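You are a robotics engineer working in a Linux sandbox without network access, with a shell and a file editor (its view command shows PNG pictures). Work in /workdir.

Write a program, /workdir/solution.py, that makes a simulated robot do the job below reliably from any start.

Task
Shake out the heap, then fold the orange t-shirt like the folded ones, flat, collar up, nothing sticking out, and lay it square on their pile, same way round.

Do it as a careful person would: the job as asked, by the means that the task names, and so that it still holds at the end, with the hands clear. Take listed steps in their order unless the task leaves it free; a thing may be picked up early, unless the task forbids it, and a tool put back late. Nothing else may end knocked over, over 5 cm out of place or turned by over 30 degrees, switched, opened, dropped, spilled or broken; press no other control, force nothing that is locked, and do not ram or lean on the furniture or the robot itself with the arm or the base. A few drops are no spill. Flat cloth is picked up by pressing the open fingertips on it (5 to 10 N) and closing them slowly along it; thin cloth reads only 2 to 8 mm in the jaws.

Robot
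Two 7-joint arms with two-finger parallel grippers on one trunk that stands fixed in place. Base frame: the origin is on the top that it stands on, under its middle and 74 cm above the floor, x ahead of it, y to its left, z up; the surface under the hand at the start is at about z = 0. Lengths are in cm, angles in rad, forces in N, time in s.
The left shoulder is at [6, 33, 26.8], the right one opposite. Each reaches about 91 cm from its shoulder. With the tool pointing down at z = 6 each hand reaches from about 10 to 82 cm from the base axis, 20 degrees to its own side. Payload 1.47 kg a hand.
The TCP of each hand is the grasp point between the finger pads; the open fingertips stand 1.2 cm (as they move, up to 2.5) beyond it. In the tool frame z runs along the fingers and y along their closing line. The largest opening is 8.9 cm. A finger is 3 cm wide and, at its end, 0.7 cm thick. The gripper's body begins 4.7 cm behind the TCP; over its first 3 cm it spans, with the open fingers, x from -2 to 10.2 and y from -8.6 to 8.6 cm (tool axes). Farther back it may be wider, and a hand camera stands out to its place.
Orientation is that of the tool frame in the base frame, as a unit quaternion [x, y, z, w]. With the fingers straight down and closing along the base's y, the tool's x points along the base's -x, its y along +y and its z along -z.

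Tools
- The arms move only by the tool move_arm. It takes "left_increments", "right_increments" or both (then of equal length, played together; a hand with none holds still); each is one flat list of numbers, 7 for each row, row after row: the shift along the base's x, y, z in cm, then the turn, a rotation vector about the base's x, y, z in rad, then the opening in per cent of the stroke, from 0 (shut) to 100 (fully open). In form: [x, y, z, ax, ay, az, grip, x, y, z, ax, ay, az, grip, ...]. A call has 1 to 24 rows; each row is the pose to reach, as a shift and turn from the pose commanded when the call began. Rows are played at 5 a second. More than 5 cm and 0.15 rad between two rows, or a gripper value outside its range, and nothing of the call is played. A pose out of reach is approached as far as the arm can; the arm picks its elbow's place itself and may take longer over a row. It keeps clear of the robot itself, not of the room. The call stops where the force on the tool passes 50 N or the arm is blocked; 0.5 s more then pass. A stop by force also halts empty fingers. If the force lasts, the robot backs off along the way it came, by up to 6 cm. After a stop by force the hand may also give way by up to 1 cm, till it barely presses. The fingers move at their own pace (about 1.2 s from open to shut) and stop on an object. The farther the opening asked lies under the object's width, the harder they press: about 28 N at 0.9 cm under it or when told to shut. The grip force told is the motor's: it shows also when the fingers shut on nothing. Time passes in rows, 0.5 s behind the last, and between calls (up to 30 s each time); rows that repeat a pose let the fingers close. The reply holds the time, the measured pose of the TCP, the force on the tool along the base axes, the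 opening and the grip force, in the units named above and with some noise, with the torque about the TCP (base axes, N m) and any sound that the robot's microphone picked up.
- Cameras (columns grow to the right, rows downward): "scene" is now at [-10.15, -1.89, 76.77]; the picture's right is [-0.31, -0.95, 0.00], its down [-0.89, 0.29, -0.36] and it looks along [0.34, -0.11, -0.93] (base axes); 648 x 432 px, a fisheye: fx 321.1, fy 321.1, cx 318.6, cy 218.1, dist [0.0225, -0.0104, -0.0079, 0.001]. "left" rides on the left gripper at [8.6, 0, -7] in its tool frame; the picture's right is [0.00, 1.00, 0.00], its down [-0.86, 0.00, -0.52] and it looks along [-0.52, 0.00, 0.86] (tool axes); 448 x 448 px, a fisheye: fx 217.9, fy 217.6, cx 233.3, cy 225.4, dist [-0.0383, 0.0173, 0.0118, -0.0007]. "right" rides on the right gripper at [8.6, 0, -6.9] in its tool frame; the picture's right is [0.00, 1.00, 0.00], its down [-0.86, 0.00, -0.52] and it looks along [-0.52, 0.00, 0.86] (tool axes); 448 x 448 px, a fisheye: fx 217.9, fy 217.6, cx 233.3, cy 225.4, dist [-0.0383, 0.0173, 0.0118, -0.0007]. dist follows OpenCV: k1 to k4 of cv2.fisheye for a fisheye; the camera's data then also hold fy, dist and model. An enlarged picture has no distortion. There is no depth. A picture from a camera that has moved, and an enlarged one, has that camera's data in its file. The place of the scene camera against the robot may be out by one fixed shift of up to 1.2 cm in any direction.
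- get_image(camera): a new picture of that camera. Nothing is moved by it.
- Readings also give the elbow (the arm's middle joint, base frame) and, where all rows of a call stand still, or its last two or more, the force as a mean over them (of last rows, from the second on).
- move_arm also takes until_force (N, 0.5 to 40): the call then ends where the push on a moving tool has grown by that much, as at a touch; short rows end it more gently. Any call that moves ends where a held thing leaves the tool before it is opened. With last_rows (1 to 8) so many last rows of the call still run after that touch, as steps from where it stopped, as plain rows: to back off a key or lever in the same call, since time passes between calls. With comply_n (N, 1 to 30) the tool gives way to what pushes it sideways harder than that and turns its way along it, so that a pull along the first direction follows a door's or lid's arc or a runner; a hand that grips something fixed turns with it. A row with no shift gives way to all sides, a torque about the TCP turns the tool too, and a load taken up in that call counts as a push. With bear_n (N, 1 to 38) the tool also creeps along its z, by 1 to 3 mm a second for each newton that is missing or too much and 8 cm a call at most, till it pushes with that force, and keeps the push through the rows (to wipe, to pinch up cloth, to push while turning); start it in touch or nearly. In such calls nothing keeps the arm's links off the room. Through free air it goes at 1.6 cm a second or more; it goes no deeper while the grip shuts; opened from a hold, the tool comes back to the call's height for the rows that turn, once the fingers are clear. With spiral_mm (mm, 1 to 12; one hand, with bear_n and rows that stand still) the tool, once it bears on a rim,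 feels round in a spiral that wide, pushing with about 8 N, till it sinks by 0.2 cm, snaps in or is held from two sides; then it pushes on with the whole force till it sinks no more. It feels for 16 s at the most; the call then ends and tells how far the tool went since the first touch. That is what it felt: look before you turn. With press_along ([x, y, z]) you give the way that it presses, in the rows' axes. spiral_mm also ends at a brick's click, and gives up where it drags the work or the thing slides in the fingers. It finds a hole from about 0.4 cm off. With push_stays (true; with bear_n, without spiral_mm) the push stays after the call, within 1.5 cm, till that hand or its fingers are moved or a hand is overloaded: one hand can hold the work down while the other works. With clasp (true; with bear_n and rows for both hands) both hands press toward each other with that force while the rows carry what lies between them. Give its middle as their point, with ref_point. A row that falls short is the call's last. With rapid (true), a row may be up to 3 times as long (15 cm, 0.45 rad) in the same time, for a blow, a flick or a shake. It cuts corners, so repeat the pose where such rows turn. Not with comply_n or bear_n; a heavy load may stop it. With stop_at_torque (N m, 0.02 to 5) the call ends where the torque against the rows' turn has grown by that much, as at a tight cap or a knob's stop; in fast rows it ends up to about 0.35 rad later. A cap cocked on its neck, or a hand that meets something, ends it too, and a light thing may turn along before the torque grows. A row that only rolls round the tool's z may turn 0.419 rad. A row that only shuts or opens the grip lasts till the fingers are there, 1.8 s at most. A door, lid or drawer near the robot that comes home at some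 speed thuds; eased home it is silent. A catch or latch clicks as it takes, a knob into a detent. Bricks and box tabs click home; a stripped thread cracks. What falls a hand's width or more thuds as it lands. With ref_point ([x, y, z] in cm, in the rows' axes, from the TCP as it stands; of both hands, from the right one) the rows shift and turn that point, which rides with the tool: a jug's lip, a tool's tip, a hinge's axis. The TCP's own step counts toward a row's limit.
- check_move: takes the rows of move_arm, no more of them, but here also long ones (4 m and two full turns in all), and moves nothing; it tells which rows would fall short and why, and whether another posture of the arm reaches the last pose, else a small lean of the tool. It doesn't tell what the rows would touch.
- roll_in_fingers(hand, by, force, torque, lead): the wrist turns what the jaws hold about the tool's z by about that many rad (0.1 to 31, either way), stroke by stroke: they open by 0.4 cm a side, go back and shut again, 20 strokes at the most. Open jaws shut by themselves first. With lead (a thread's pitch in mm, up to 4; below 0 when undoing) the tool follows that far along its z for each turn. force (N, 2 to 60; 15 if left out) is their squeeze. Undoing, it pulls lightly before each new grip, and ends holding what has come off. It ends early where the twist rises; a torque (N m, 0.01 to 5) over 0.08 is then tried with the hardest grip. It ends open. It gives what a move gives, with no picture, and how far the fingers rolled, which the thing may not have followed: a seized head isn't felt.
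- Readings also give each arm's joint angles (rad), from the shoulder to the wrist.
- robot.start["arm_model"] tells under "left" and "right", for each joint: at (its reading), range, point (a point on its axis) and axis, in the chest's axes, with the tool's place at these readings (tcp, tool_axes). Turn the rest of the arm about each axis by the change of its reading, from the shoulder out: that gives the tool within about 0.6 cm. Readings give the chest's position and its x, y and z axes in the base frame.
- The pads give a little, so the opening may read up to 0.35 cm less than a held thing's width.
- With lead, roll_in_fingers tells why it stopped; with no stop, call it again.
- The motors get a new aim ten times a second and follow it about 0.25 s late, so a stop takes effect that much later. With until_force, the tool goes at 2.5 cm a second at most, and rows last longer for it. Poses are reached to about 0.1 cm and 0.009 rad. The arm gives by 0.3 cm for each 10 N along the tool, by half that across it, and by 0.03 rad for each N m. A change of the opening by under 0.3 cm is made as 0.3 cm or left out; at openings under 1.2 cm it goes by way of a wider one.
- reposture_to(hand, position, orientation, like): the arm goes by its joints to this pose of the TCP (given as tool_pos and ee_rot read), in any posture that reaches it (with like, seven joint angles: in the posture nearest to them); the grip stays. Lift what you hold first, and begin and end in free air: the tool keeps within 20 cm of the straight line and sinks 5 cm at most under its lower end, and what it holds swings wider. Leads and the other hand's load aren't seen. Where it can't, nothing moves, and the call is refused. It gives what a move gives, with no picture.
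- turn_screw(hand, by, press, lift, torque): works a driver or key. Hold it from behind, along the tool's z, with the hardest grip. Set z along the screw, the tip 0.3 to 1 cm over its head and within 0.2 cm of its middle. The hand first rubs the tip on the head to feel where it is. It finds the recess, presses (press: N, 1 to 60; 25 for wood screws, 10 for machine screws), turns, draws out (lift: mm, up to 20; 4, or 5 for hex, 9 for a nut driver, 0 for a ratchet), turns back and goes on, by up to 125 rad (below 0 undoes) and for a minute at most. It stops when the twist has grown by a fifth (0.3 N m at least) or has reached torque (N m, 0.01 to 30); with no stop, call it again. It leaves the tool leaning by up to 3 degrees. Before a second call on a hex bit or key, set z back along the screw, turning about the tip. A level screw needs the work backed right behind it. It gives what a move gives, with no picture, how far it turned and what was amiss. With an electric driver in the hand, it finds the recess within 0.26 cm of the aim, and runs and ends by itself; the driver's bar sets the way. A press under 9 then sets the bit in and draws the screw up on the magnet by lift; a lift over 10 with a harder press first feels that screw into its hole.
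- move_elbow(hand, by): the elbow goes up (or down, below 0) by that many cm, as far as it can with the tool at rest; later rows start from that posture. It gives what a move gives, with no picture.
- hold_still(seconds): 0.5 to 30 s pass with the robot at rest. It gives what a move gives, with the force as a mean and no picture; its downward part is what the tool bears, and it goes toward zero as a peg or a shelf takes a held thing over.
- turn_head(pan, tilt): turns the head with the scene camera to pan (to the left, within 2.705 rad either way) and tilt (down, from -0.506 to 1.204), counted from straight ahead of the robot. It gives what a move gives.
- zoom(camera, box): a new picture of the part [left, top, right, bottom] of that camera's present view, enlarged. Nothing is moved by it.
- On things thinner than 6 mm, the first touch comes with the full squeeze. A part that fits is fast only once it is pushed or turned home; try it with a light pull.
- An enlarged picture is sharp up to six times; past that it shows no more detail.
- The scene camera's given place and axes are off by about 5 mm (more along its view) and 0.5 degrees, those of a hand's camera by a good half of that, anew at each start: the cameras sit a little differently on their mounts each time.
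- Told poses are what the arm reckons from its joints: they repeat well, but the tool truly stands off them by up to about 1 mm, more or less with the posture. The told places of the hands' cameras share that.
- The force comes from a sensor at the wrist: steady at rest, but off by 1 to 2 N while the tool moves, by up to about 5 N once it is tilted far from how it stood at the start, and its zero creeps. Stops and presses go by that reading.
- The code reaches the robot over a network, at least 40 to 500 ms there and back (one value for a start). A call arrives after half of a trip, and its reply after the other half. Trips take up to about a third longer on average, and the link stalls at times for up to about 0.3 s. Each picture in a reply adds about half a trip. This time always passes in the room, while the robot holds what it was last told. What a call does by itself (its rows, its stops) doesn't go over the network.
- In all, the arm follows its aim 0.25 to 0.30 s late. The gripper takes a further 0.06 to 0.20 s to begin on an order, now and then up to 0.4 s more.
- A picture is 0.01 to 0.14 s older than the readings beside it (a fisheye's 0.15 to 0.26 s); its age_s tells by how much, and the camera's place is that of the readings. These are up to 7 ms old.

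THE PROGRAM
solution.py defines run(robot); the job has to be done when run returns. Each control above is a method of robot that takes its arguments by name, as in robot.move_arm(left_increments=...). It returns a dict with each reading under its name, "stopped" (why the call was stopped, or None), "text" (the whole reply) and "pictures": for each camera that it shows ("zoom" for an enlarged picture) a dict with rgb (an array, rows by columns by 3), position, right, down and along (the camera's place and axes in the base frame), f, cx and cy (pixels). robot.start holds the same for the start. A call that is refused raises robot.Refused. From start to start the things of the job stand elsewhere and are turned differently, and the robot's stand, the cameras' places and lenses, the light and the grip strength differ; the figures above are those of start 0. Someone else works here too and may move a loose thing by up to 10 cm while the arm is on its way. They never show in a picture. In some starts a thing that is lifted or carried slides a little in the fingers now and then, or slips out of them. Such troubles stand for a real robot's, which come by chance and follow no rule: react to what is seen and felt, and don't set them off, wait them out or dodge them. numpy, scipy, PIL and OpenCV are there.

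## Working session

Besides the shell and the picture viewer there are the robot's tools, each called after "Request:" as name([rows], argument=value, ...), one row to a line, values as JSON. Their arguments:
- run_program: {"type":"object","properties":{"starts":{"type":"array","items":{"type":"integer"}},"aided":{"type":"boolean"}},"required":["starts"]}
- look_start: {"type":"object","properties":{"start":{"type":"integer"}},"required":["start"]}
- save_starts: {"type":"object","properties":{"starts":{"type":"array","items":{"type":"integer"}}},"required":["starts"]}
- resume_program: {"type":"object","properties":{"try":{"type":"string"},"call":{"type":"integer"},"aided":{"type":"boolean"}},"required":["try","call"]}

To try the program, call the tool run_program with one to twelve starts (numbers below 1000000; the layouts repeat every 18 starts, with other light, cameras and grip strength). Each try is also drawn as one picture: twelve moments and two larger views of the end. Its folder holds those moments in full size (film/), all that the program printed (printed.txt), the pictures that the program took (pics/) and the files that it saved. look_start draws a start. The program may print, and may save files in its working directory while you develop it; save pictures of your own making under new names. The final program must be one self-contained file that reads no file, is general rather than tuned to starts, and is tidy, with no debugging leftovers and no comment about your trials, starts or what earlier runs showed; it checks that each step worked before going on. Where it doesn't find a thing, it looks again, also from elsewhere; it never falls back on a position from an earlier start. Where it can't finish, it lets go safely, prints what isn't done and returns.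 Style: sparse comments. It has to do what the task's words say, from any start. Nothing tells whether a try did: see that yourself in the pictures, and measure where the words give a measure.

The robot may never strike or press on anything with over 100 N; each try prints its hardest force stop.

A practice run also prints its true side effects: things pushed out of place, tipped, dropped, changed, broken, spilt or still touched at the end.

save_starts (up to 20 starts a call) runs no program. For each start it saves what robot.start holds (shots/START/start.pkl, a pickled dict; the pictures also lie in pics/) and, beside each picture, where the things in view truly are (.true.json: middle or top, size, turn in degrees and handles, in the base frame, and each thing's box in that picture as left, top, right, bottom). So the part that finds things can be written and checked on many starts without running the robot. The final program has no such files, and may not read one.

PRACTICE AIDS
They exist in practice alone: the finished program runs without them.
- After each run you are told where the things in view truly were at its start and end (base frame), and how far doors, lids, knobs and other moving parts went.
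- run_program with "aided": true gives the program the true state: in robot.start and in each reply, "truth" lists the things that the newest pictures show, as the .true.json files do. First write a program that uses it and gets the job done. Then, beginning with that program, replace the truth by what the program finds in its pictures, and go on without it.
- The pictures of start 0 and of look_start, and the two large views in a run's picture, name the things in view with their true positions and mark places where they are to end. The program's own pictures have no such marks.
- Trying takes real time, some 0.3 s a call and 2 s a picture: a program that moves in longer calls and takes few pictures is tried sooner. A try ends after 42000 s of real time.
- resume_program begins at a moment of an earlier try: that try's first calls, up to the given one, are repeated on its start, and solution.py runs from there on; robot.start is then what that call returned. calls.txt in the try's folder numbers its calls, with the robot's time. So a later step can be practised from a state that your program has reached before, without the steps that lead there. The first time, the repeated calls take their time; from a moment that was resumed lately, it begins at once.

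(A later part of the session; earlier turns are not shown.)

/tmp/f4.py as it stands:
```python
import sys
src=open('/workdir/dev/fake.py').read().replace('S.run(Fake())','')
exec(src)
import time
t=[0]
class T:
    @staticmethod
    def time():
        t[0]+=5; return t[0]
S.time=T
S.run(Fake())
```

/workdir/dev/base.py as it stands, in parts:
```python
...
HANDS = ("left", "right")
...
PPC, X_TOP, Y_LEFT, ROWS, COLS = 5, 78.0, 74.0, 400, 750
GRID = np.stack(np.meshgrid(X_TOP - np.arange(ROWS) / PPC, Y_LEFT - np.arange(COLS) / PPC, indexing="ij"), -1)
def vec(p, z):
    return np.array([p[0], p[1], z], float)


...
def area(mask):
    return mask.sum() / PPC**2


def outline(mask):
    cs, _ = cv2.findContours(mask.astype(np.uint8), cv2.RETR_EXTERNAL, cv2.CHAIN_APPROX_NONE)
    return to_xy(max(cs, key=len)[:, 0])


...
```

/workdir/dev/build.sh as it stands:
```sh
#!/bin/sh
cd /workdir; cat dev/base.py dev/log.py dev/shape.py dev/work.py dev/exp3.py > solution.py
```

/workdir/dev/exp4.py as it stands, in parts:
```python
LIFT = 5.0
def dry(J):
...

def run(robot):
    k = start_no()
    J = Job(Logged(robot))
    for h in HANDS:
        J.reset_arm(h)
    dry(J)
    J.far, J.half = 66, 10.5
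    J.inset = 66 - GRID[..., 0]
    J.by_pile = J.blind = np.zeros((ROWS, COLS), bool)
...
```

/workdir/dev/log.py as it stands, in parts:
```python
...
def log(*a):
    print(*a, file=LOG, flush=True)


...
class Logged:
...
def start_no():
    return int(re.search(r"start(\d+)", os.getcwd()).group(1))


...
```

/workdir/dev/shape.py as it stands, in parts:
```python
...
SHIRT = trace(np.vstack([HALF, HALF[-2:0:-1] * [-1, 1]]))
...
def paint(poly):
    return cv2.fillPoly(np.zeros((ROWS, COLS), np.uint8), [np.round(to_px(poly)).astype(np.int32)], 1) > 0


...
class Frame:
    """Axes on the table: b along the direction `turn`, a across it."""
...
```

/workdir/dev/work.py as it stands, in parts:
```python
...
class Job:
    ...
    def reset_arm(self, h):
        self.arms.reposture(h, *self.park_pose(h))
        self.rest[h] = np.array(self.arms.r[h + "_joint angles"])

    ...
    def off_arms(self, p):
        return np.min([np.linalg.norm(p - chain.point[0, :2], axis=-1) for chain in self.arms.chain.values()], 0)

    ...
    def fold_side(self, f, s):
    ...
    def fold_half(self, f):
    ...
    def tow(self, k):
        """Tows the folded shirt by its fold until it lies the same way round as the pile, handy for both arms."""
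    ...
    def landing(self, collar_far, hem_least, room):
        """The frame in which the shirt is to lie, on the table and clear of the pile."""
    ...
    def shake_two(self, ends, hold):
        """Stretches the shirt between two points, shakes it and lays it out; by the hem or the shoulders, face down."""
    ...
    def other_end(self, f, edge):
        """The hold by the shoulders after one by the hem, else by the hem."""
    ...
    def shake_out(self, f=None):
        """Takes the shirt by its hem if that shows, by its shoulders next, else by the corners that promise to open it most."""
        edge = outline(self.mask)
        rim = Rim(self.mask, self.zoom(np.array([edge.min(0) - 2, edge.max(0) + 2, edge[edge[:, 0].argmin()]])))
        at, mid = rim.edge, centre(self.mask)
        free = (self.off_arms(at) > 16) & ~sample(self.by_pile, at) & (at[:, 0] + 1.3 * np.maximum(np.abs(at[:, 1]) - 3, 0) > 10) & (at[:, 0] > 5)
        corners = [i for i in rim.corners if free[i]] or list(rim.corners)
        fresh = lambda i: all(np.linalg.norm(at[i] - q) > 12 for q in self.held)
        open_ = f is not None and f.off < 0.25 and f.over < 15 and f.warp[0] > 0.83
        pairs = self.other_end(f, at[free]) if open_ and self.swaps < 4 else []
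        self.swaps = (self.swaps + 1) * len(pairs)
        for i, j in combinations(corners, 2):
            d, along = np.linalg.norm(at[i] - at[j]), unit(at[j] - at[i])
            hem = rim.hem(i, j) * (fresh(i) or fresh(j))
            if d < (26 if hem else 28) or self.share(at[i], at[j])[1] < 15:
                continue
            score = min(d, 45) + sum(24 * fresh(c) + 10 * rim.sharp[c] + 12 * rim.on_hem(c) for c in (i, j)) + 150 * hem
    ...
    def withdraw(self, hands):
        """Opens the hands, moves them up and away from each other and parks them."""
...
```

View /workdir/pics/m.png

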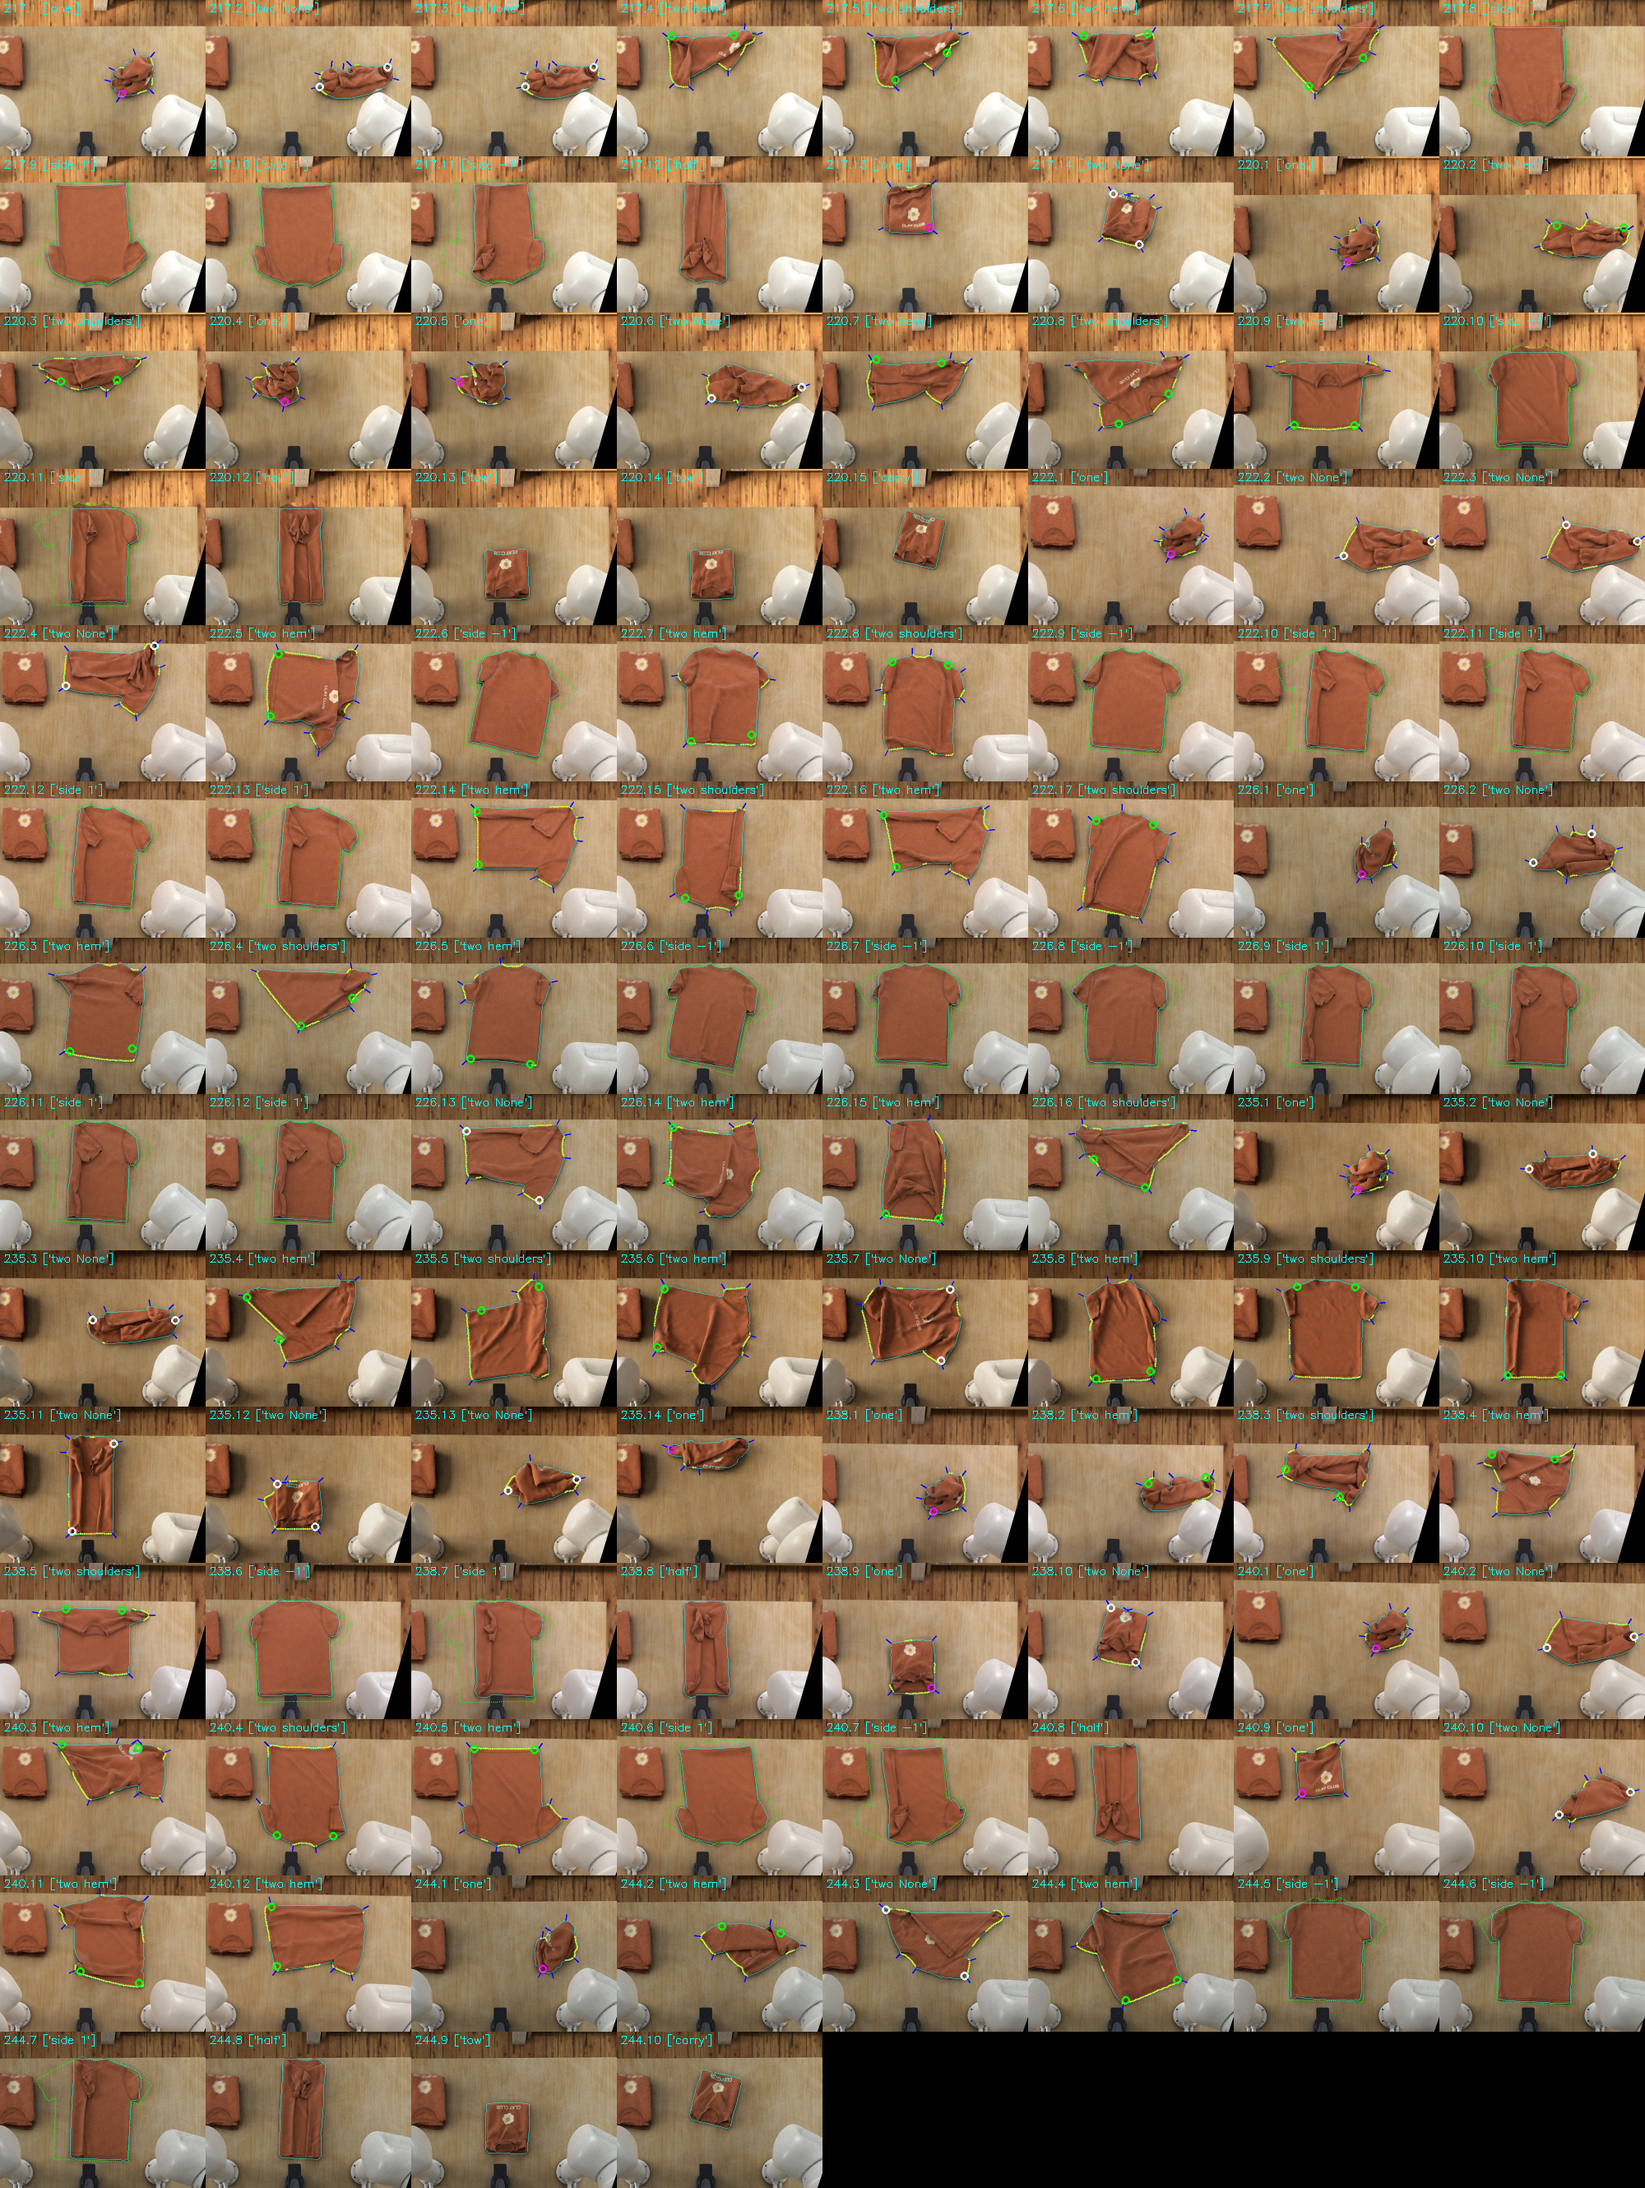

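```bash
cd /workdir; python3 - <<'E'
s=open('dev/work.py').read()
a="open_ = f is not None and f.off < 0.25 and f.over < 15 and f.warp[0] > 0.83"
assert a in s
s=s.replace(a,"open_ = f is not None and area(self.mask) > 1400 and f.off < 0.22 and f.over < 15 and abs(f.warp[1]) < 0.2")
open('dev/work.py','w').write(s)
s=open('dev/exp4.py').read()
a=s.index('def run(robot):')
s=s[:a]+'''PILES = [((42.8, 39.5), -0.1, 61.7), ((37.2, 43.6), 0.0, 56.5), ((46.7, 29.1), 0.0, 67), ((39.2, 34.9), -0.07, 62), ((46.7, 29.1), 0.0, 67), ((45.6, 33), 0, 66)]


def run(robot):
    k = start_no()
    J = Job(Logged(robot))
    for h in HANDS:
        J.reset_arm(h)
    dry(J)
    A = J.arms
    go, play = A.go, A.play
    A.go = lambda ways, **kw: True if "until_force" in kw else go(ways, **kw)
    A.play = lambda rows, **kw: play({h: [(vec(p, max(p[2], LIFT)), *r) for p, *r in seq] for h, seq in rows.items()}, **kw)
    J.half = 10.5
    J.by_pile = J.blind = np.zeros((ROWS, COLS), bool)
    rng = np.random.default_rng(k)
    t0 = time.time()

    def attempt(tag, fn):
        log("TRY", tag)
        try:
            fn()
            log("RES ok", tag)
        except (Retry, robot.Refused) as e:
            log("RES", e, tag)
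            J.withdraw(HANDS)

    while time.time() - t0 < 800:
        o, turn, J.far = PILES[rng.integers(len(PILES))]
        J.inset = J.far - GRID[..., 0]
        J.pile = Frame(o, turn)
        J.pile.size = np.array([20.6, 22.8])
        g = J.landing(True, 0, 0)
        f = Frame(g.o + rng.uniform(-2.5, 2.5, 2) + [-1, -0.5], g.turn + rng.uniform(-0.07, 0.07))
        f.hem, sleeve = 2, rng.choice([21.5, 21.5, 23.5, 25.2])
        shape = lambda: paint(f.at(np.clip(SHIRT[:, 0] * 0.96, -sleeve, sleeve), np.maximum(SHIRT[:, 1], 2))) & (J.inset > 0.5)
        tag = lambda name: f"{name} far={J.far} o={f.o.round(1)} turn={f.turn:.2f} sleeve={sleeve}"
        J.mask, J.folded = shape(), ()
        if rng.random() < 0.6:
            J.hold = rng.choice(["hem", "shoulders"])
            at = outline(J.mask)
            free = (J.off_arms(at) > 16) & (at[:, 0] + 1.3 * np.maximum(np.abs(at[:, 1]) - 3, 0) > 10) & (at[:, 0] > 5)
            (_, hold, ends), = J.other_end(f, at[free])
            J.hanging = lambda x, top, below=0: (48, hold == "hem")
            attempt(tag("lay " + hold), lambda: J.shake_two(ends, hold))
        for s in (-1, 1):
            J.mask = shape()
            attempt(tag(f"side s={s}"), lambda: J.fold_side(f, s))
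        attempt(tag("half"), lambda: J.fold_half(f))
        pk = Frame(f.at(0, 13), f.turn)
        pk.size = np.array([21, 24.5])
        if rng.random() < 0.4:
            attempt(tag("tow"), lambda: J.tow(pk))
'''
open('dev/exp4.py','w').write(s)
E
cat dev/base.py dev/log.py dev/shape.py dev/work.py dev/exp3.py dev/exp4.py > solution.py; cd dev; for k in 0 5; do python3 /tmp/f4.py $k 2>&1 | tail -5; grep RES /tmp/dry_start$k/log.txt | grep -vc "RES ok"; grep -B2 REACH /tmp/dry_start$k/log.txt | cut -c1-250 | head -12; done
```

```text
0
#14 pinch:move_arm t=22.4 (+1.0, real 5/220) | l [60.5, -5.5, 7.5] F[0, 0, 0] o6.8 g0 j3=0.0 | r [55.9, -20.8, 7.5] F[0, 0, 0] o6.8 g0 j3=0.0  
#15 move:move_arm t=26.8 (+4.4, real 5/235) | l [23.8, 5.3, 9.5] F[0, 0, 0] o6.8 g0 j3=0.0 | r [19.3, -10.0, 9.5] F[0, 0, 0] o6.8 g0 j3=0.0  
#16 let_go:move_arm t=28.8 (+2.0, real 5/250) | l [20.2, 6.4, 13.0] F[0, 0, 0] o8.7 g0 j3=0.0 | r [15.6, -8.9, 13.0] F[0, 0, 0] o8.7 g0 j3=0.0 REACH right row 6 err 0.9 q [ 1.2 -0.6  0.   2.9  0.   0.9  3. ] 
#17 park:move_arm t=31.0 (+2.2, real 5/265) | l [29.0, 46.0, 30.5] F[0, 0, 0] o4.44 g0 j3=0.0 | r [29.0, -46.0, 30.5] F[0, 0, 0] o4.44 g0 j3=0.0 REACH right row 1 err 0.9 q [ 1.2 -0.8  0.   2.7  0.   1.2  3. ] 
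--
#48 pinch:move_arm t=92.6 (+1.8, real 5/740) | l [59.5, -5.3, 14.5] F[0, 0, 0] o6.8 g0 j3=0.0 | r [53.5, -20.1, 14.5] F[0, 0, 0] o6.8 g0 j3=0.0  
#49 pinch:move_arm t=93.6 (+1.0, real 5/755) | l [59.5, -5.3, 7.5] F[0, 0, 0] o6.8 g0 j3=0.0 | r [53.5, -20.1, 7.5] F[0, 0, 0] o6.8 g0 j3=0.0  
#50 move:move_arm t=98.0 (+4.4, real 5/770) | l [24.1, 9.1, 9.5] F[0, 0, 0] o6.8 g0 j3=0.0 | r [18.1, -5.7, 9.5] F[0, 0, 0] o6.8 g0 j3=0.0 REACH right row 18 err 2.4 q [ 1.2 -0.4  0.   2.8  0.   0.7  3. ] 
#51 let_go:move_arm t=100.0 (+2.0, real 5/785) | l [20.6, 10.5, 13.0] F[0, 0, 0] o8.7 g0 j3=0.0 | r [14.5, -4.3, 13.0] F[0, 0, 0] o8.7 g0 j3=0.0 REACH right row 6 err 5.5 q [ 1.3 -0.4  0.   2.8  0.   0.8  3. ] 
#52 park:move_arm t=102.2 (+2.2, real 5/800) | l [29.0, 46.0, 30.5] F[0, 0, 0] o4.44 g0 j3=0.0 | r [29.0, -46.0, 30.5] F[0, 0, 0] o4.44 g0 j3=0.0 REACH right row 2 err 0.8 q [ 1.1 -0.5  0.   2.5  0.   1.1  3. ] 
0
#7 move:move_arm t=12.6 (+4.8, real 5/115) | l [61.2, 2.9, 7.3] F[0, 0, 0] o4.88 g0 j3=0.0 | r [52.5, -21.8, 7.5] F[0, 0, 0] o4.88 g0 j3=0.0  
#8 let_go:move_arm t=14.4 (+1.8, real 5/130) | l [65.7, 3.5, 10.3] F[0, 0, 0] o4.44 g0 j3=0.0 | r [55.6, -25.1, 10.5] F[0, 0, 0] o4.44 g0 j3=0.0  
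#9 park:move_arm t=16.4 (+2.0, real 5/145) | l [29.0, 46.0, 30.5] F[0, 0, 0] o4.44 g0 j3=0.0 | r [29.0, -46.0, 30.5] F[0, 0, 0] o4.44 g0 j3=0.0 REACH left row 1 err 2.6 q [ 0.3  0.9  0.   0.8  0.4  1.6 -1.2] 
--
#21 pinch:move_arm t=39.0 (+1.0, real 5/325) | l [63.6, -5.4, 7.5] F[0, 0, 0] o6.8 g0 j3=0.0 | r [57.7, -20.5, 7.5] F[0, 0, 0] o6.8 g0 j3=0.0  
#22 move:move_arm t=43.4 (+4.4, real 5/340) | l [28.0, 8.4, 9.5] F[0, 0, 0] o6.8 g0 j3=0.0 | r [22.1, -6.7, 9.5] F[0, 0, 0] o6.8 g0 j3=0.0  
#23 let_go:move_arm t=45.4 (+2.0, real 5/355) | l [24.4, 9.8, 13.0] F[0, 0, 0] o8.7 g0 j3=0.0 | r [18.6, -5.3, 13.0] F[0, 0, 0] o8.7 g0 j3=0.0 REACH right row 6 err 1.8 q [ 1.1 -0.4  0.   2.8  0.   0.8  3. ] 
#24 park:move_arm t=47.4 (+2.0, real 5/370) | l [29.0, 46.0, 30.5] F[0, 0, 0] o4.44 g0 j3=0.0 | r [29.0, -46.0, 30.5] F[0, 0, 0] o4.44 g0 j3=0.0 REACH right row 1 err 1.8 q [ 1.1 -0.6  0.   2.6  0.   1.2  3. ] 
--
#43 pinch:move_arm t=86.2 (+1.0, real 5/660) | l [60.4, -3.2, 7.5] F[0, 0, 0] o6.8 g0 j3=0.0 | r [56.2, -18.6, 7.5] F[0, 0, 0] o6.8 g0 j3=0.0  
#44 move:move_arm t=90.6 (+4.4, real 5/675) | l [23.6, 7.0, 9.5] F[0, 0, 0] o6.8 g0 j3=0.0 | r [19.4, -8.4, 9.5] F[0, 0, 0] o6.8 g0 j3=0.0  
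#45 let_go:move_arm t=92.6 (+2.0, real 5/690) | l [20.0, 8.0, 13.0] F[0, 0, 0] o8.7 g0 j3=0.0 | r [15.7, -7.4, 13.0] F[0, 0, 0] o8.7 g0 j3=0.0 REACH right row 6 err 0.9 q [ 1.2 -0.6  0.   2.8  0.   0.9  3. ] 
```

```bash
cd /workdir; ls; wc -l dev/*.py solution.py; cat dev/base.py
```

```text
dev
log.txt
pics
runs
shots
solution.py
start0
   261 dev/base.py
   262 dev/base_old.py
   271 dev/base_r11.py
   261 dev/base_r12.py
   261 dev/base_r13.py
    12 dev/carry.py
    70 dev/dry.py
   190 dev/exp1.py
    37 dev/exp2.py
    44 dev/exp3.py
    74 dev/exp4.py
    54 dev/fake.py
    37 dev/fake2.py
    23 dev/fake3.py
    27 dev/fin.py
    27 dev/fin2.py
    11 dev/last.py
    25 dev/lays.py
    79 dev/log.py
    20 dev/pack.py
    35 dev/pin2.py
    35 dev/pin3.py
    30 dev/pin4.py
    34 dev/pinches.py
    15 dev/probe.py
    35 dev/replay.py
   166 dev/shape.py
   109 dev/shape_r11.py
   153 dev/shape_r12.py
   153 dev/shape_r13.py
   159 dev/shape_r15.py
    23 dev/sheet.py
  1077 dev/solution_prev.py
   914 dev/solution_r11.py
  1004 dev/solution_r12.py
  1025 dev/solution_r13.py
    20 dev/t1.py
    16 dev/t10.py
    21 dev/t11.py
    23 dev/t12.py
    15 dev/t13.py
    23 dev/t2.py
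    30 dev/t3.py
    24 dev/t4.py
    17 dev/t5.py
    13 dev/t6.py
    12 dev/t7.py
    34 dev/t8.py
    12 dev/t9.py
   535 dev/work.py
   127 dev/work_old.py
   420 dev/work_r11.py
   469 dev/work_r12.py
   489 dev/work_r13.py
   520 dev/work_r14.py
   526 dev/work_r15.py
    11 dev/z.py
  1159 solution.py
 11529 total
import time
from itertools import combinations
import numpy as np
import cv2
from scipy import ndimage
from scipy.spatial import cKDTree
from scipy.spatial.transform import Rotation as Rot

HANDS = ("left", "right")
SIDE = {"left": 1, "right": -1}
OTHER = {"left": "right", "right": "left"}
PI = np.pi
UP = np.array([0, 0, 1.0])
TIP = 2.5 * UP
PLUMB = np.zeros(3)
STROKE = 0.0888
PPC, X_TOP, Y_LEFT, ROWS, COLS = 5, 78.0, 74.0, 400, 750
GRID = np.stack(np.meshgrid(X_TOP - np.arange(ROWS) / PPC, Y_LEFT - np.arange(COLS) / PPC, indexing="ij"), -1)


def vec(p, z):
    return np.array([p[0], p[1], z], float)


def unit(v):
    return np.asarray(v, float) / (np.linalg.norm(v) + 1e-9)


def perp(v):
    return np.array([-v[1], v[0]])


def angle(v):
    return np.arctan2(v[1], v[0])


def heading(a):
    return np.array([np.cos(a), np.sin(a)])


def wrap(a):
    return (a + PI) % (2 * PI) - PI


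def to_px(p):
    p = np.asarray(p, float)
    return np.stack([(Y_LEFT - p[..., 1]) * PPC, (X_TOP - p[..., 0]) * PPC], -1)


def to_xy(q):
    q = np.asarray(q, float)
    return np.stack([X_TOP - q[..., 1] / PPC, Y_LEFT - q[..., 0] / PPC], -1)


def disc(cm):
    n = 2 * int(round(cm * PPC)) + 1
    return cv2.getStructuringElement(cv2.MORPH_ELLIPSE, (n, n))


def morph(mask, op, cm):
    return cv2.morphologyEx(mask.astype(np.uint8), op, disc(cm)) > 0


def project(pic, pts):
    d = np.asarray(pts, float) - np.asarray(pic["position"])
    x, y, z = d @ np.asarray(pic["right"]), d @ np.asarray(pic["down"]), d @ np.asarray(pic["along"])
    if pic.get("model") == "fisheye":
        r = np.hypot(x, y) + 1e-9
        t = np.arctan2(r, z)
        k, t2 = pic["dist"], t * t
        s = np.where(t < 1.3, t * (1 + t2 * (k[0] + t2 * (k[1] + t2 * (k[2] + t2 * k[3])))) / r, 1e3)
    else:
        s = 1 / np.maximum(z, 1e-3)
    return np.stack([pic["cx"] + pic["f"] * x * s, pic["cy"] + pic.get("fy", pic["f"]) * y * s], -1)


def top_view(pic, z):
    uv = project(pic, np.dstack([GRID, np.full((ROWS, COLS), z)])).astype(np.float32)
    return cv2.remap(pic["rgb"], uv[..., 0], uv[..., 1], cv2.INTER_LINEAR)


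def chroma(rgb, blur=0.8):
    v = np.log(cv2.GaussianBlur(rgb.astype(np.float32), (0, 0), blur) + 3)
    return v[..., 0] - v[..., 1], v[..., 1] - v[..., 2]


def wood_level(rgb, where):
    red, yellow = chroma(rgb)
    ok = where & (rgb[..., 1] > 35) & (red < 0.38) & (yellow > 0.15)
    return float(np.median(red[ok])), float(np.median(yellow[ok]))


def find_table(rgb):
    core = (GRID[..., 0] > 22) & (GRID[..., 0] < 52) & (np.abs(GRID[..., 1]) < 48)
    r0, y0 = wood_level(rgb, core)
    red, yellow = chroma(rgb, 1.2)
    wood = morph((np.abs(red - r0) < 0.085) & (np.abs(yellow - y0) < 0.11) & (rgb[..., 1] > 35), cv2.MORPH_OPEN, 0.8)
    labels, n = ndimage.label(wood)
    keep = np.flatnonzero(np.bincount(labels[core], minlength=n + 1)[1:] > 20 * PPC**2) + 1
    wood = np.isin(labels, keep)
    sides = []
    for axis, sign, span in ((0, 1, (-50, 50)), (1, 1, (25, 52)), (1, -1, (25, 52))):
        reach = np.where(wood, sign * GRID[..., axis], -1e3).max(axis)
        along = GRID[0, :, 1] if axis == 0 else GRID[:, 0, 0]
        ok = (along > span[0]) & (along < span[1]) & (reach > 0)
        t, d = along[ok], reach[ok]
        tries = [(np.sum(np.abs(d - k * t - c) < 0.4), k, c) for k in np.linspace(-0.03, 0.03, 7) for c in (d - k * t)[::6] if c > d.max() - 14]
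        _, k, c = max(tries)
        near = np.abs(d - k * t - c) < 0.5
        sides.append(np.polyfit(t[near], d[near], 1))
    x, y = GRID[..., 0], GRID[..., 1]
    inset = np.minimum.reduce([np.polyval(sides[0], y) - x, np.polyval(sides[1], x) - y, np.polyval(sides[2], x) + y])
    return inset, float(sides[0][1]), float(np.polyval(sides[1], 40)), -float(np.polyval(sides[2], 40))


def blobs(mask, least=25):
    labels, n = ndimage.label(mask)
    sizes = np.bincount(labels.ravel())[1:]
    return [labels == i + 1 for i in np.argsort(-sizes) if sizes[i] > least * PPC**2]


def area(mask):
    return mask.sum() / PPC**2


def outline(mask):
    cs, _ = cv2.findContours(mask.astype(np.uint8), cv2.RETR_EXTERNAL, cv2.CHAIN_APPROX_NONE)
    return to_xy(max(cs, key=len)[:, 0])


def down(yaw, lean=PLUMB):
    return Rot.from_rotvec(lean) * Rot.from_rotvec([0, 0, yaw]) * Rot.from_quat([0, 1, 0, 0])


def split(rot, guess):
    """The yaw (nearest to a guess) and the lean that `down` turns into this orientation."""
    z = -rot.apply(UP)
    lean = unit(np.cross(UP, z)) * np.arccos(np.clip(z[2], -1, 1))
    y = (Rot.from_rotvec(-lean) * rot).apply([0, 1, 0])
    return guess + wrap(np.arctan2(-y[0], y[1]) - guess), lean


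def touch_height(grip, lean):
    """Height of the tip point when the fingers, this far open and leaning, meet the table."""
    return 1.5 * np.sin(np.linalg.norm(lean)) - 1.3 * (grip / 100) ** 3


class Chain:
    def __init__(self, model, chest):
        self.at, self.range = np.array(model["at"]), np.array(model["range"])
        self.point, self.axis = np.array(model["point"]) + chest, np.array(model["axis"])
        self.tcp, self.axes = np.array(model["tcp"]) + chest, np.array(model["tool_axes"]).T

    def forward(self, q):
        R, t, points, axes = np.eye(3), np.zeros(3), [], []
        for p, a, d in zip(self.point, self.axis, q - self.at):
            points.append(R @ p + t)
            axes.append(R @ a)
            Q = cv2.Rodrigues(a * d)[0]
            R, t = R @ Q, R @ (p - Q @ p) + t
        return R @ self.tcp + t, R @ self.axes, np.array(points), np.array(axes)

    def solve(self, pos, rot, q):
        """Joint angles for a pose, with the third joint kept as in q; also the error left."""
        q, goal = np.array(q, float), rot.as_matrix()
        for _ in range(40):
            p, R, points, axes = self.forward(q)
            err = np.r_[pos - p, 25 * cv2.Rodrigues(goal @ R.T)[0].ravel()]
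            if np.linalg.norm(err) < 0.05:
                break
            J = np.hstack([np.cross(axes, p - points), 25 * axes]).T
            J[:, 2] = 0
            dq = J.T @ np.linalg.solve(J @ J.T + 2 * np.eye(6), err)
            q = np.clip(q + dq * min(1, 0.5 / np.abs(dq).max()), self.range[:, 0] + 0.04, self.range[:, 1] - 0.04)
        return q, np.linalg.norm(err)


class Arms:
    def __init__(self, robot):
        self.robot, self.r = robot, robot.start
        self.grip = {h: 0.0 if self.r[h + "_grasp_force"] > 5 else min(self.r[h + "_opening"] / STROKE, 100) for h in HANDS}
        self.yaw = {h: PI * SIDE[h] for h in HANDS}
        self.chain = {h: Chain(MODEL(robot)[h], np.array(self.r["chest position"])) for h in HANDS}

    def pos(self, h):
        return self.r[h + "_tool_pos"] + self.rot(h).apply(TIP)

    def rot(self, h):
        return Rot.from_quat(self.r[h + "_ee_rot"])

    def azimuth(self, h, p):
        return angle(np.asarray(p)[:2] - self.chain[h].point[0, :2])

    def attitude(self, h):
        return split(self.rot(h), self.yaw[h])

    def yaw_for(self, h, p, closing, like=PI):
        """The wrist turn that closes along a direction, nearest to `like` within the wrist's range."""
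        mid = self.azimuth(h, p) + SIDE[h] * like
        return mid + wrap(2 * (angle(closing) - PI / 2 - mid)) / 2

    def slack(self, h, p, lean):
        """How far the wrist is inside the arm's inner and outer reach."""
        axis = Rot.from_rotvec(lean).apply(UP)
        d = p + 27.2 * axis - self.chain[h].point[0]
        along = d @ axis
        reach = np.hypot(along, np.linalg.norm(d - along * axis) - 7.6)
        return min(reach - 14.5, 62.5 - reach)

    def lean_for(self, h, points, axis, like=PLUMB):
        """The lean, changed as little as may be about an axis, with which the hand reaches all the points."""
        tries = [like + vec(unit(axis) * t, 0) for t in sorted(np.arange(-0.9, 0.91, 0.05), key=abs)]
        return max(tries, key=lambda lean: min(0, *(self.slack(h, p, lean) for p in points)))

    def reposture(self, h, pos, yaw):
        az, tcp = self.azimuth(h, pos), pos - down(yaw).apply(TIP)
        like = self.chain[h].solve(tcp, down(yaw), [-SIDE[h] * az, 0, 0, 2, 0, 1, SIDE[h] * (yaw - az) - PI])[0]
        self.r = self.robot.reposture_to(hand=h, position=tcp.tolist(), orientation=down(yaw).as_quat().tolist(), like=like.tolist())
        self.yaw[h] = yaw

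    def holds(self, h):
        return self.grip[h] == 0 and self.r[h + "_opening"] > 0.1

    def play(self, rows, **kw):
        """rows: for each hand a list of (position, yaw, grip, lean). Tells whether all of them were played."""
        n = len(next(iter(rows.values())))
        size = int(np.ceil(n / np.ceil(n / 24)))
        for i in range(0, n, size):
            part, args = {h: seq[i:i + size] for h, seq in rows.items()}, {}
            for h, seq in part.items():
                p0, r0 = np.array(self.r[h + "_tool_pos"]), self.rot(h).inv()
                poses = [(p, down(yaw, lean), g) for p, yaw, g, lean in seq]
                args[h + "_increments"] = [round(float(v), 4) for p, r, g in poses for v in (*(p - r.apply(TIP) - p0), *(r * r0).as_rotvec(), g)]
            self.r = self.robot.move_arm(**args, **kw)
            for h, seq in part.items():
                _, self.yaw[h], self.grip[h], _ = min(seq[::-1], key=lambda row: round(np.linalg.norm(row[0] - self.pos(h)) + 10 * (down(row[1], row[3]) * self.rot(h).inv()).magnitude()))
            if self.r["stopped"] or any(np.linalg.norm((seq[-1][0] - self.pos(h))[:2 if "bear_n" in kw else 3]) > 2 for h, seq in part.items()):
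                return False
        return True

    def go(self, ways, step=4.4, turn=0.13, hold=0, **kw):
        """ways: for each hand a list of (position, yaw, grip, lean); None or a missing entry keeps the value."""
        rows, cur = {h: [] for h in ways}, {}
        for h in ways:
            yaw, lean = self.attitude(h)
            cur[h] = [self.pos(h), yaw, self.grip[h], lean]
        for k in range(len(next(iter(ways.values())))):
            nxt, n = {}, 1
            for h in ways:
                nxt[h] = [c if v is None else np.asarray(v, float) for c, v in zip(cur[h], list(ways[h][k]) + [None] * 3)]
                swing = np.hypot(nxt[h][1] - cur[h][1], np.linalg.norm(nxt[h][3] - cur[h][3])) + 0.3 * abs(nxt[h][1] - cur[h][1]) * np.linalg.norm(nxt[h][3] + cur[h][3])
                n = max(n, int(np.ceil(np.linalg.norm(nxt[h][0] - cur[h][0]) / step)), int(np.ceil(swing / turn)))
            for h in ways:
                for i in range(1, n + 1):
                    p, yaw, g, lean = (a + (b - a) * i / n for a, b in zip(cur[h], nxt[h]))
                    rows[h].append((p, float(yaw), float(g), lean))
            cur = nxt
        return self.play({h: seq + seq[-1:] * hold for h, seq in rows.items()}, **kw)

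    def fast(self, ways, step=13, **kw):
        return self.go(ways, step=step, turn=0.4, rapid=True, **kw)
```

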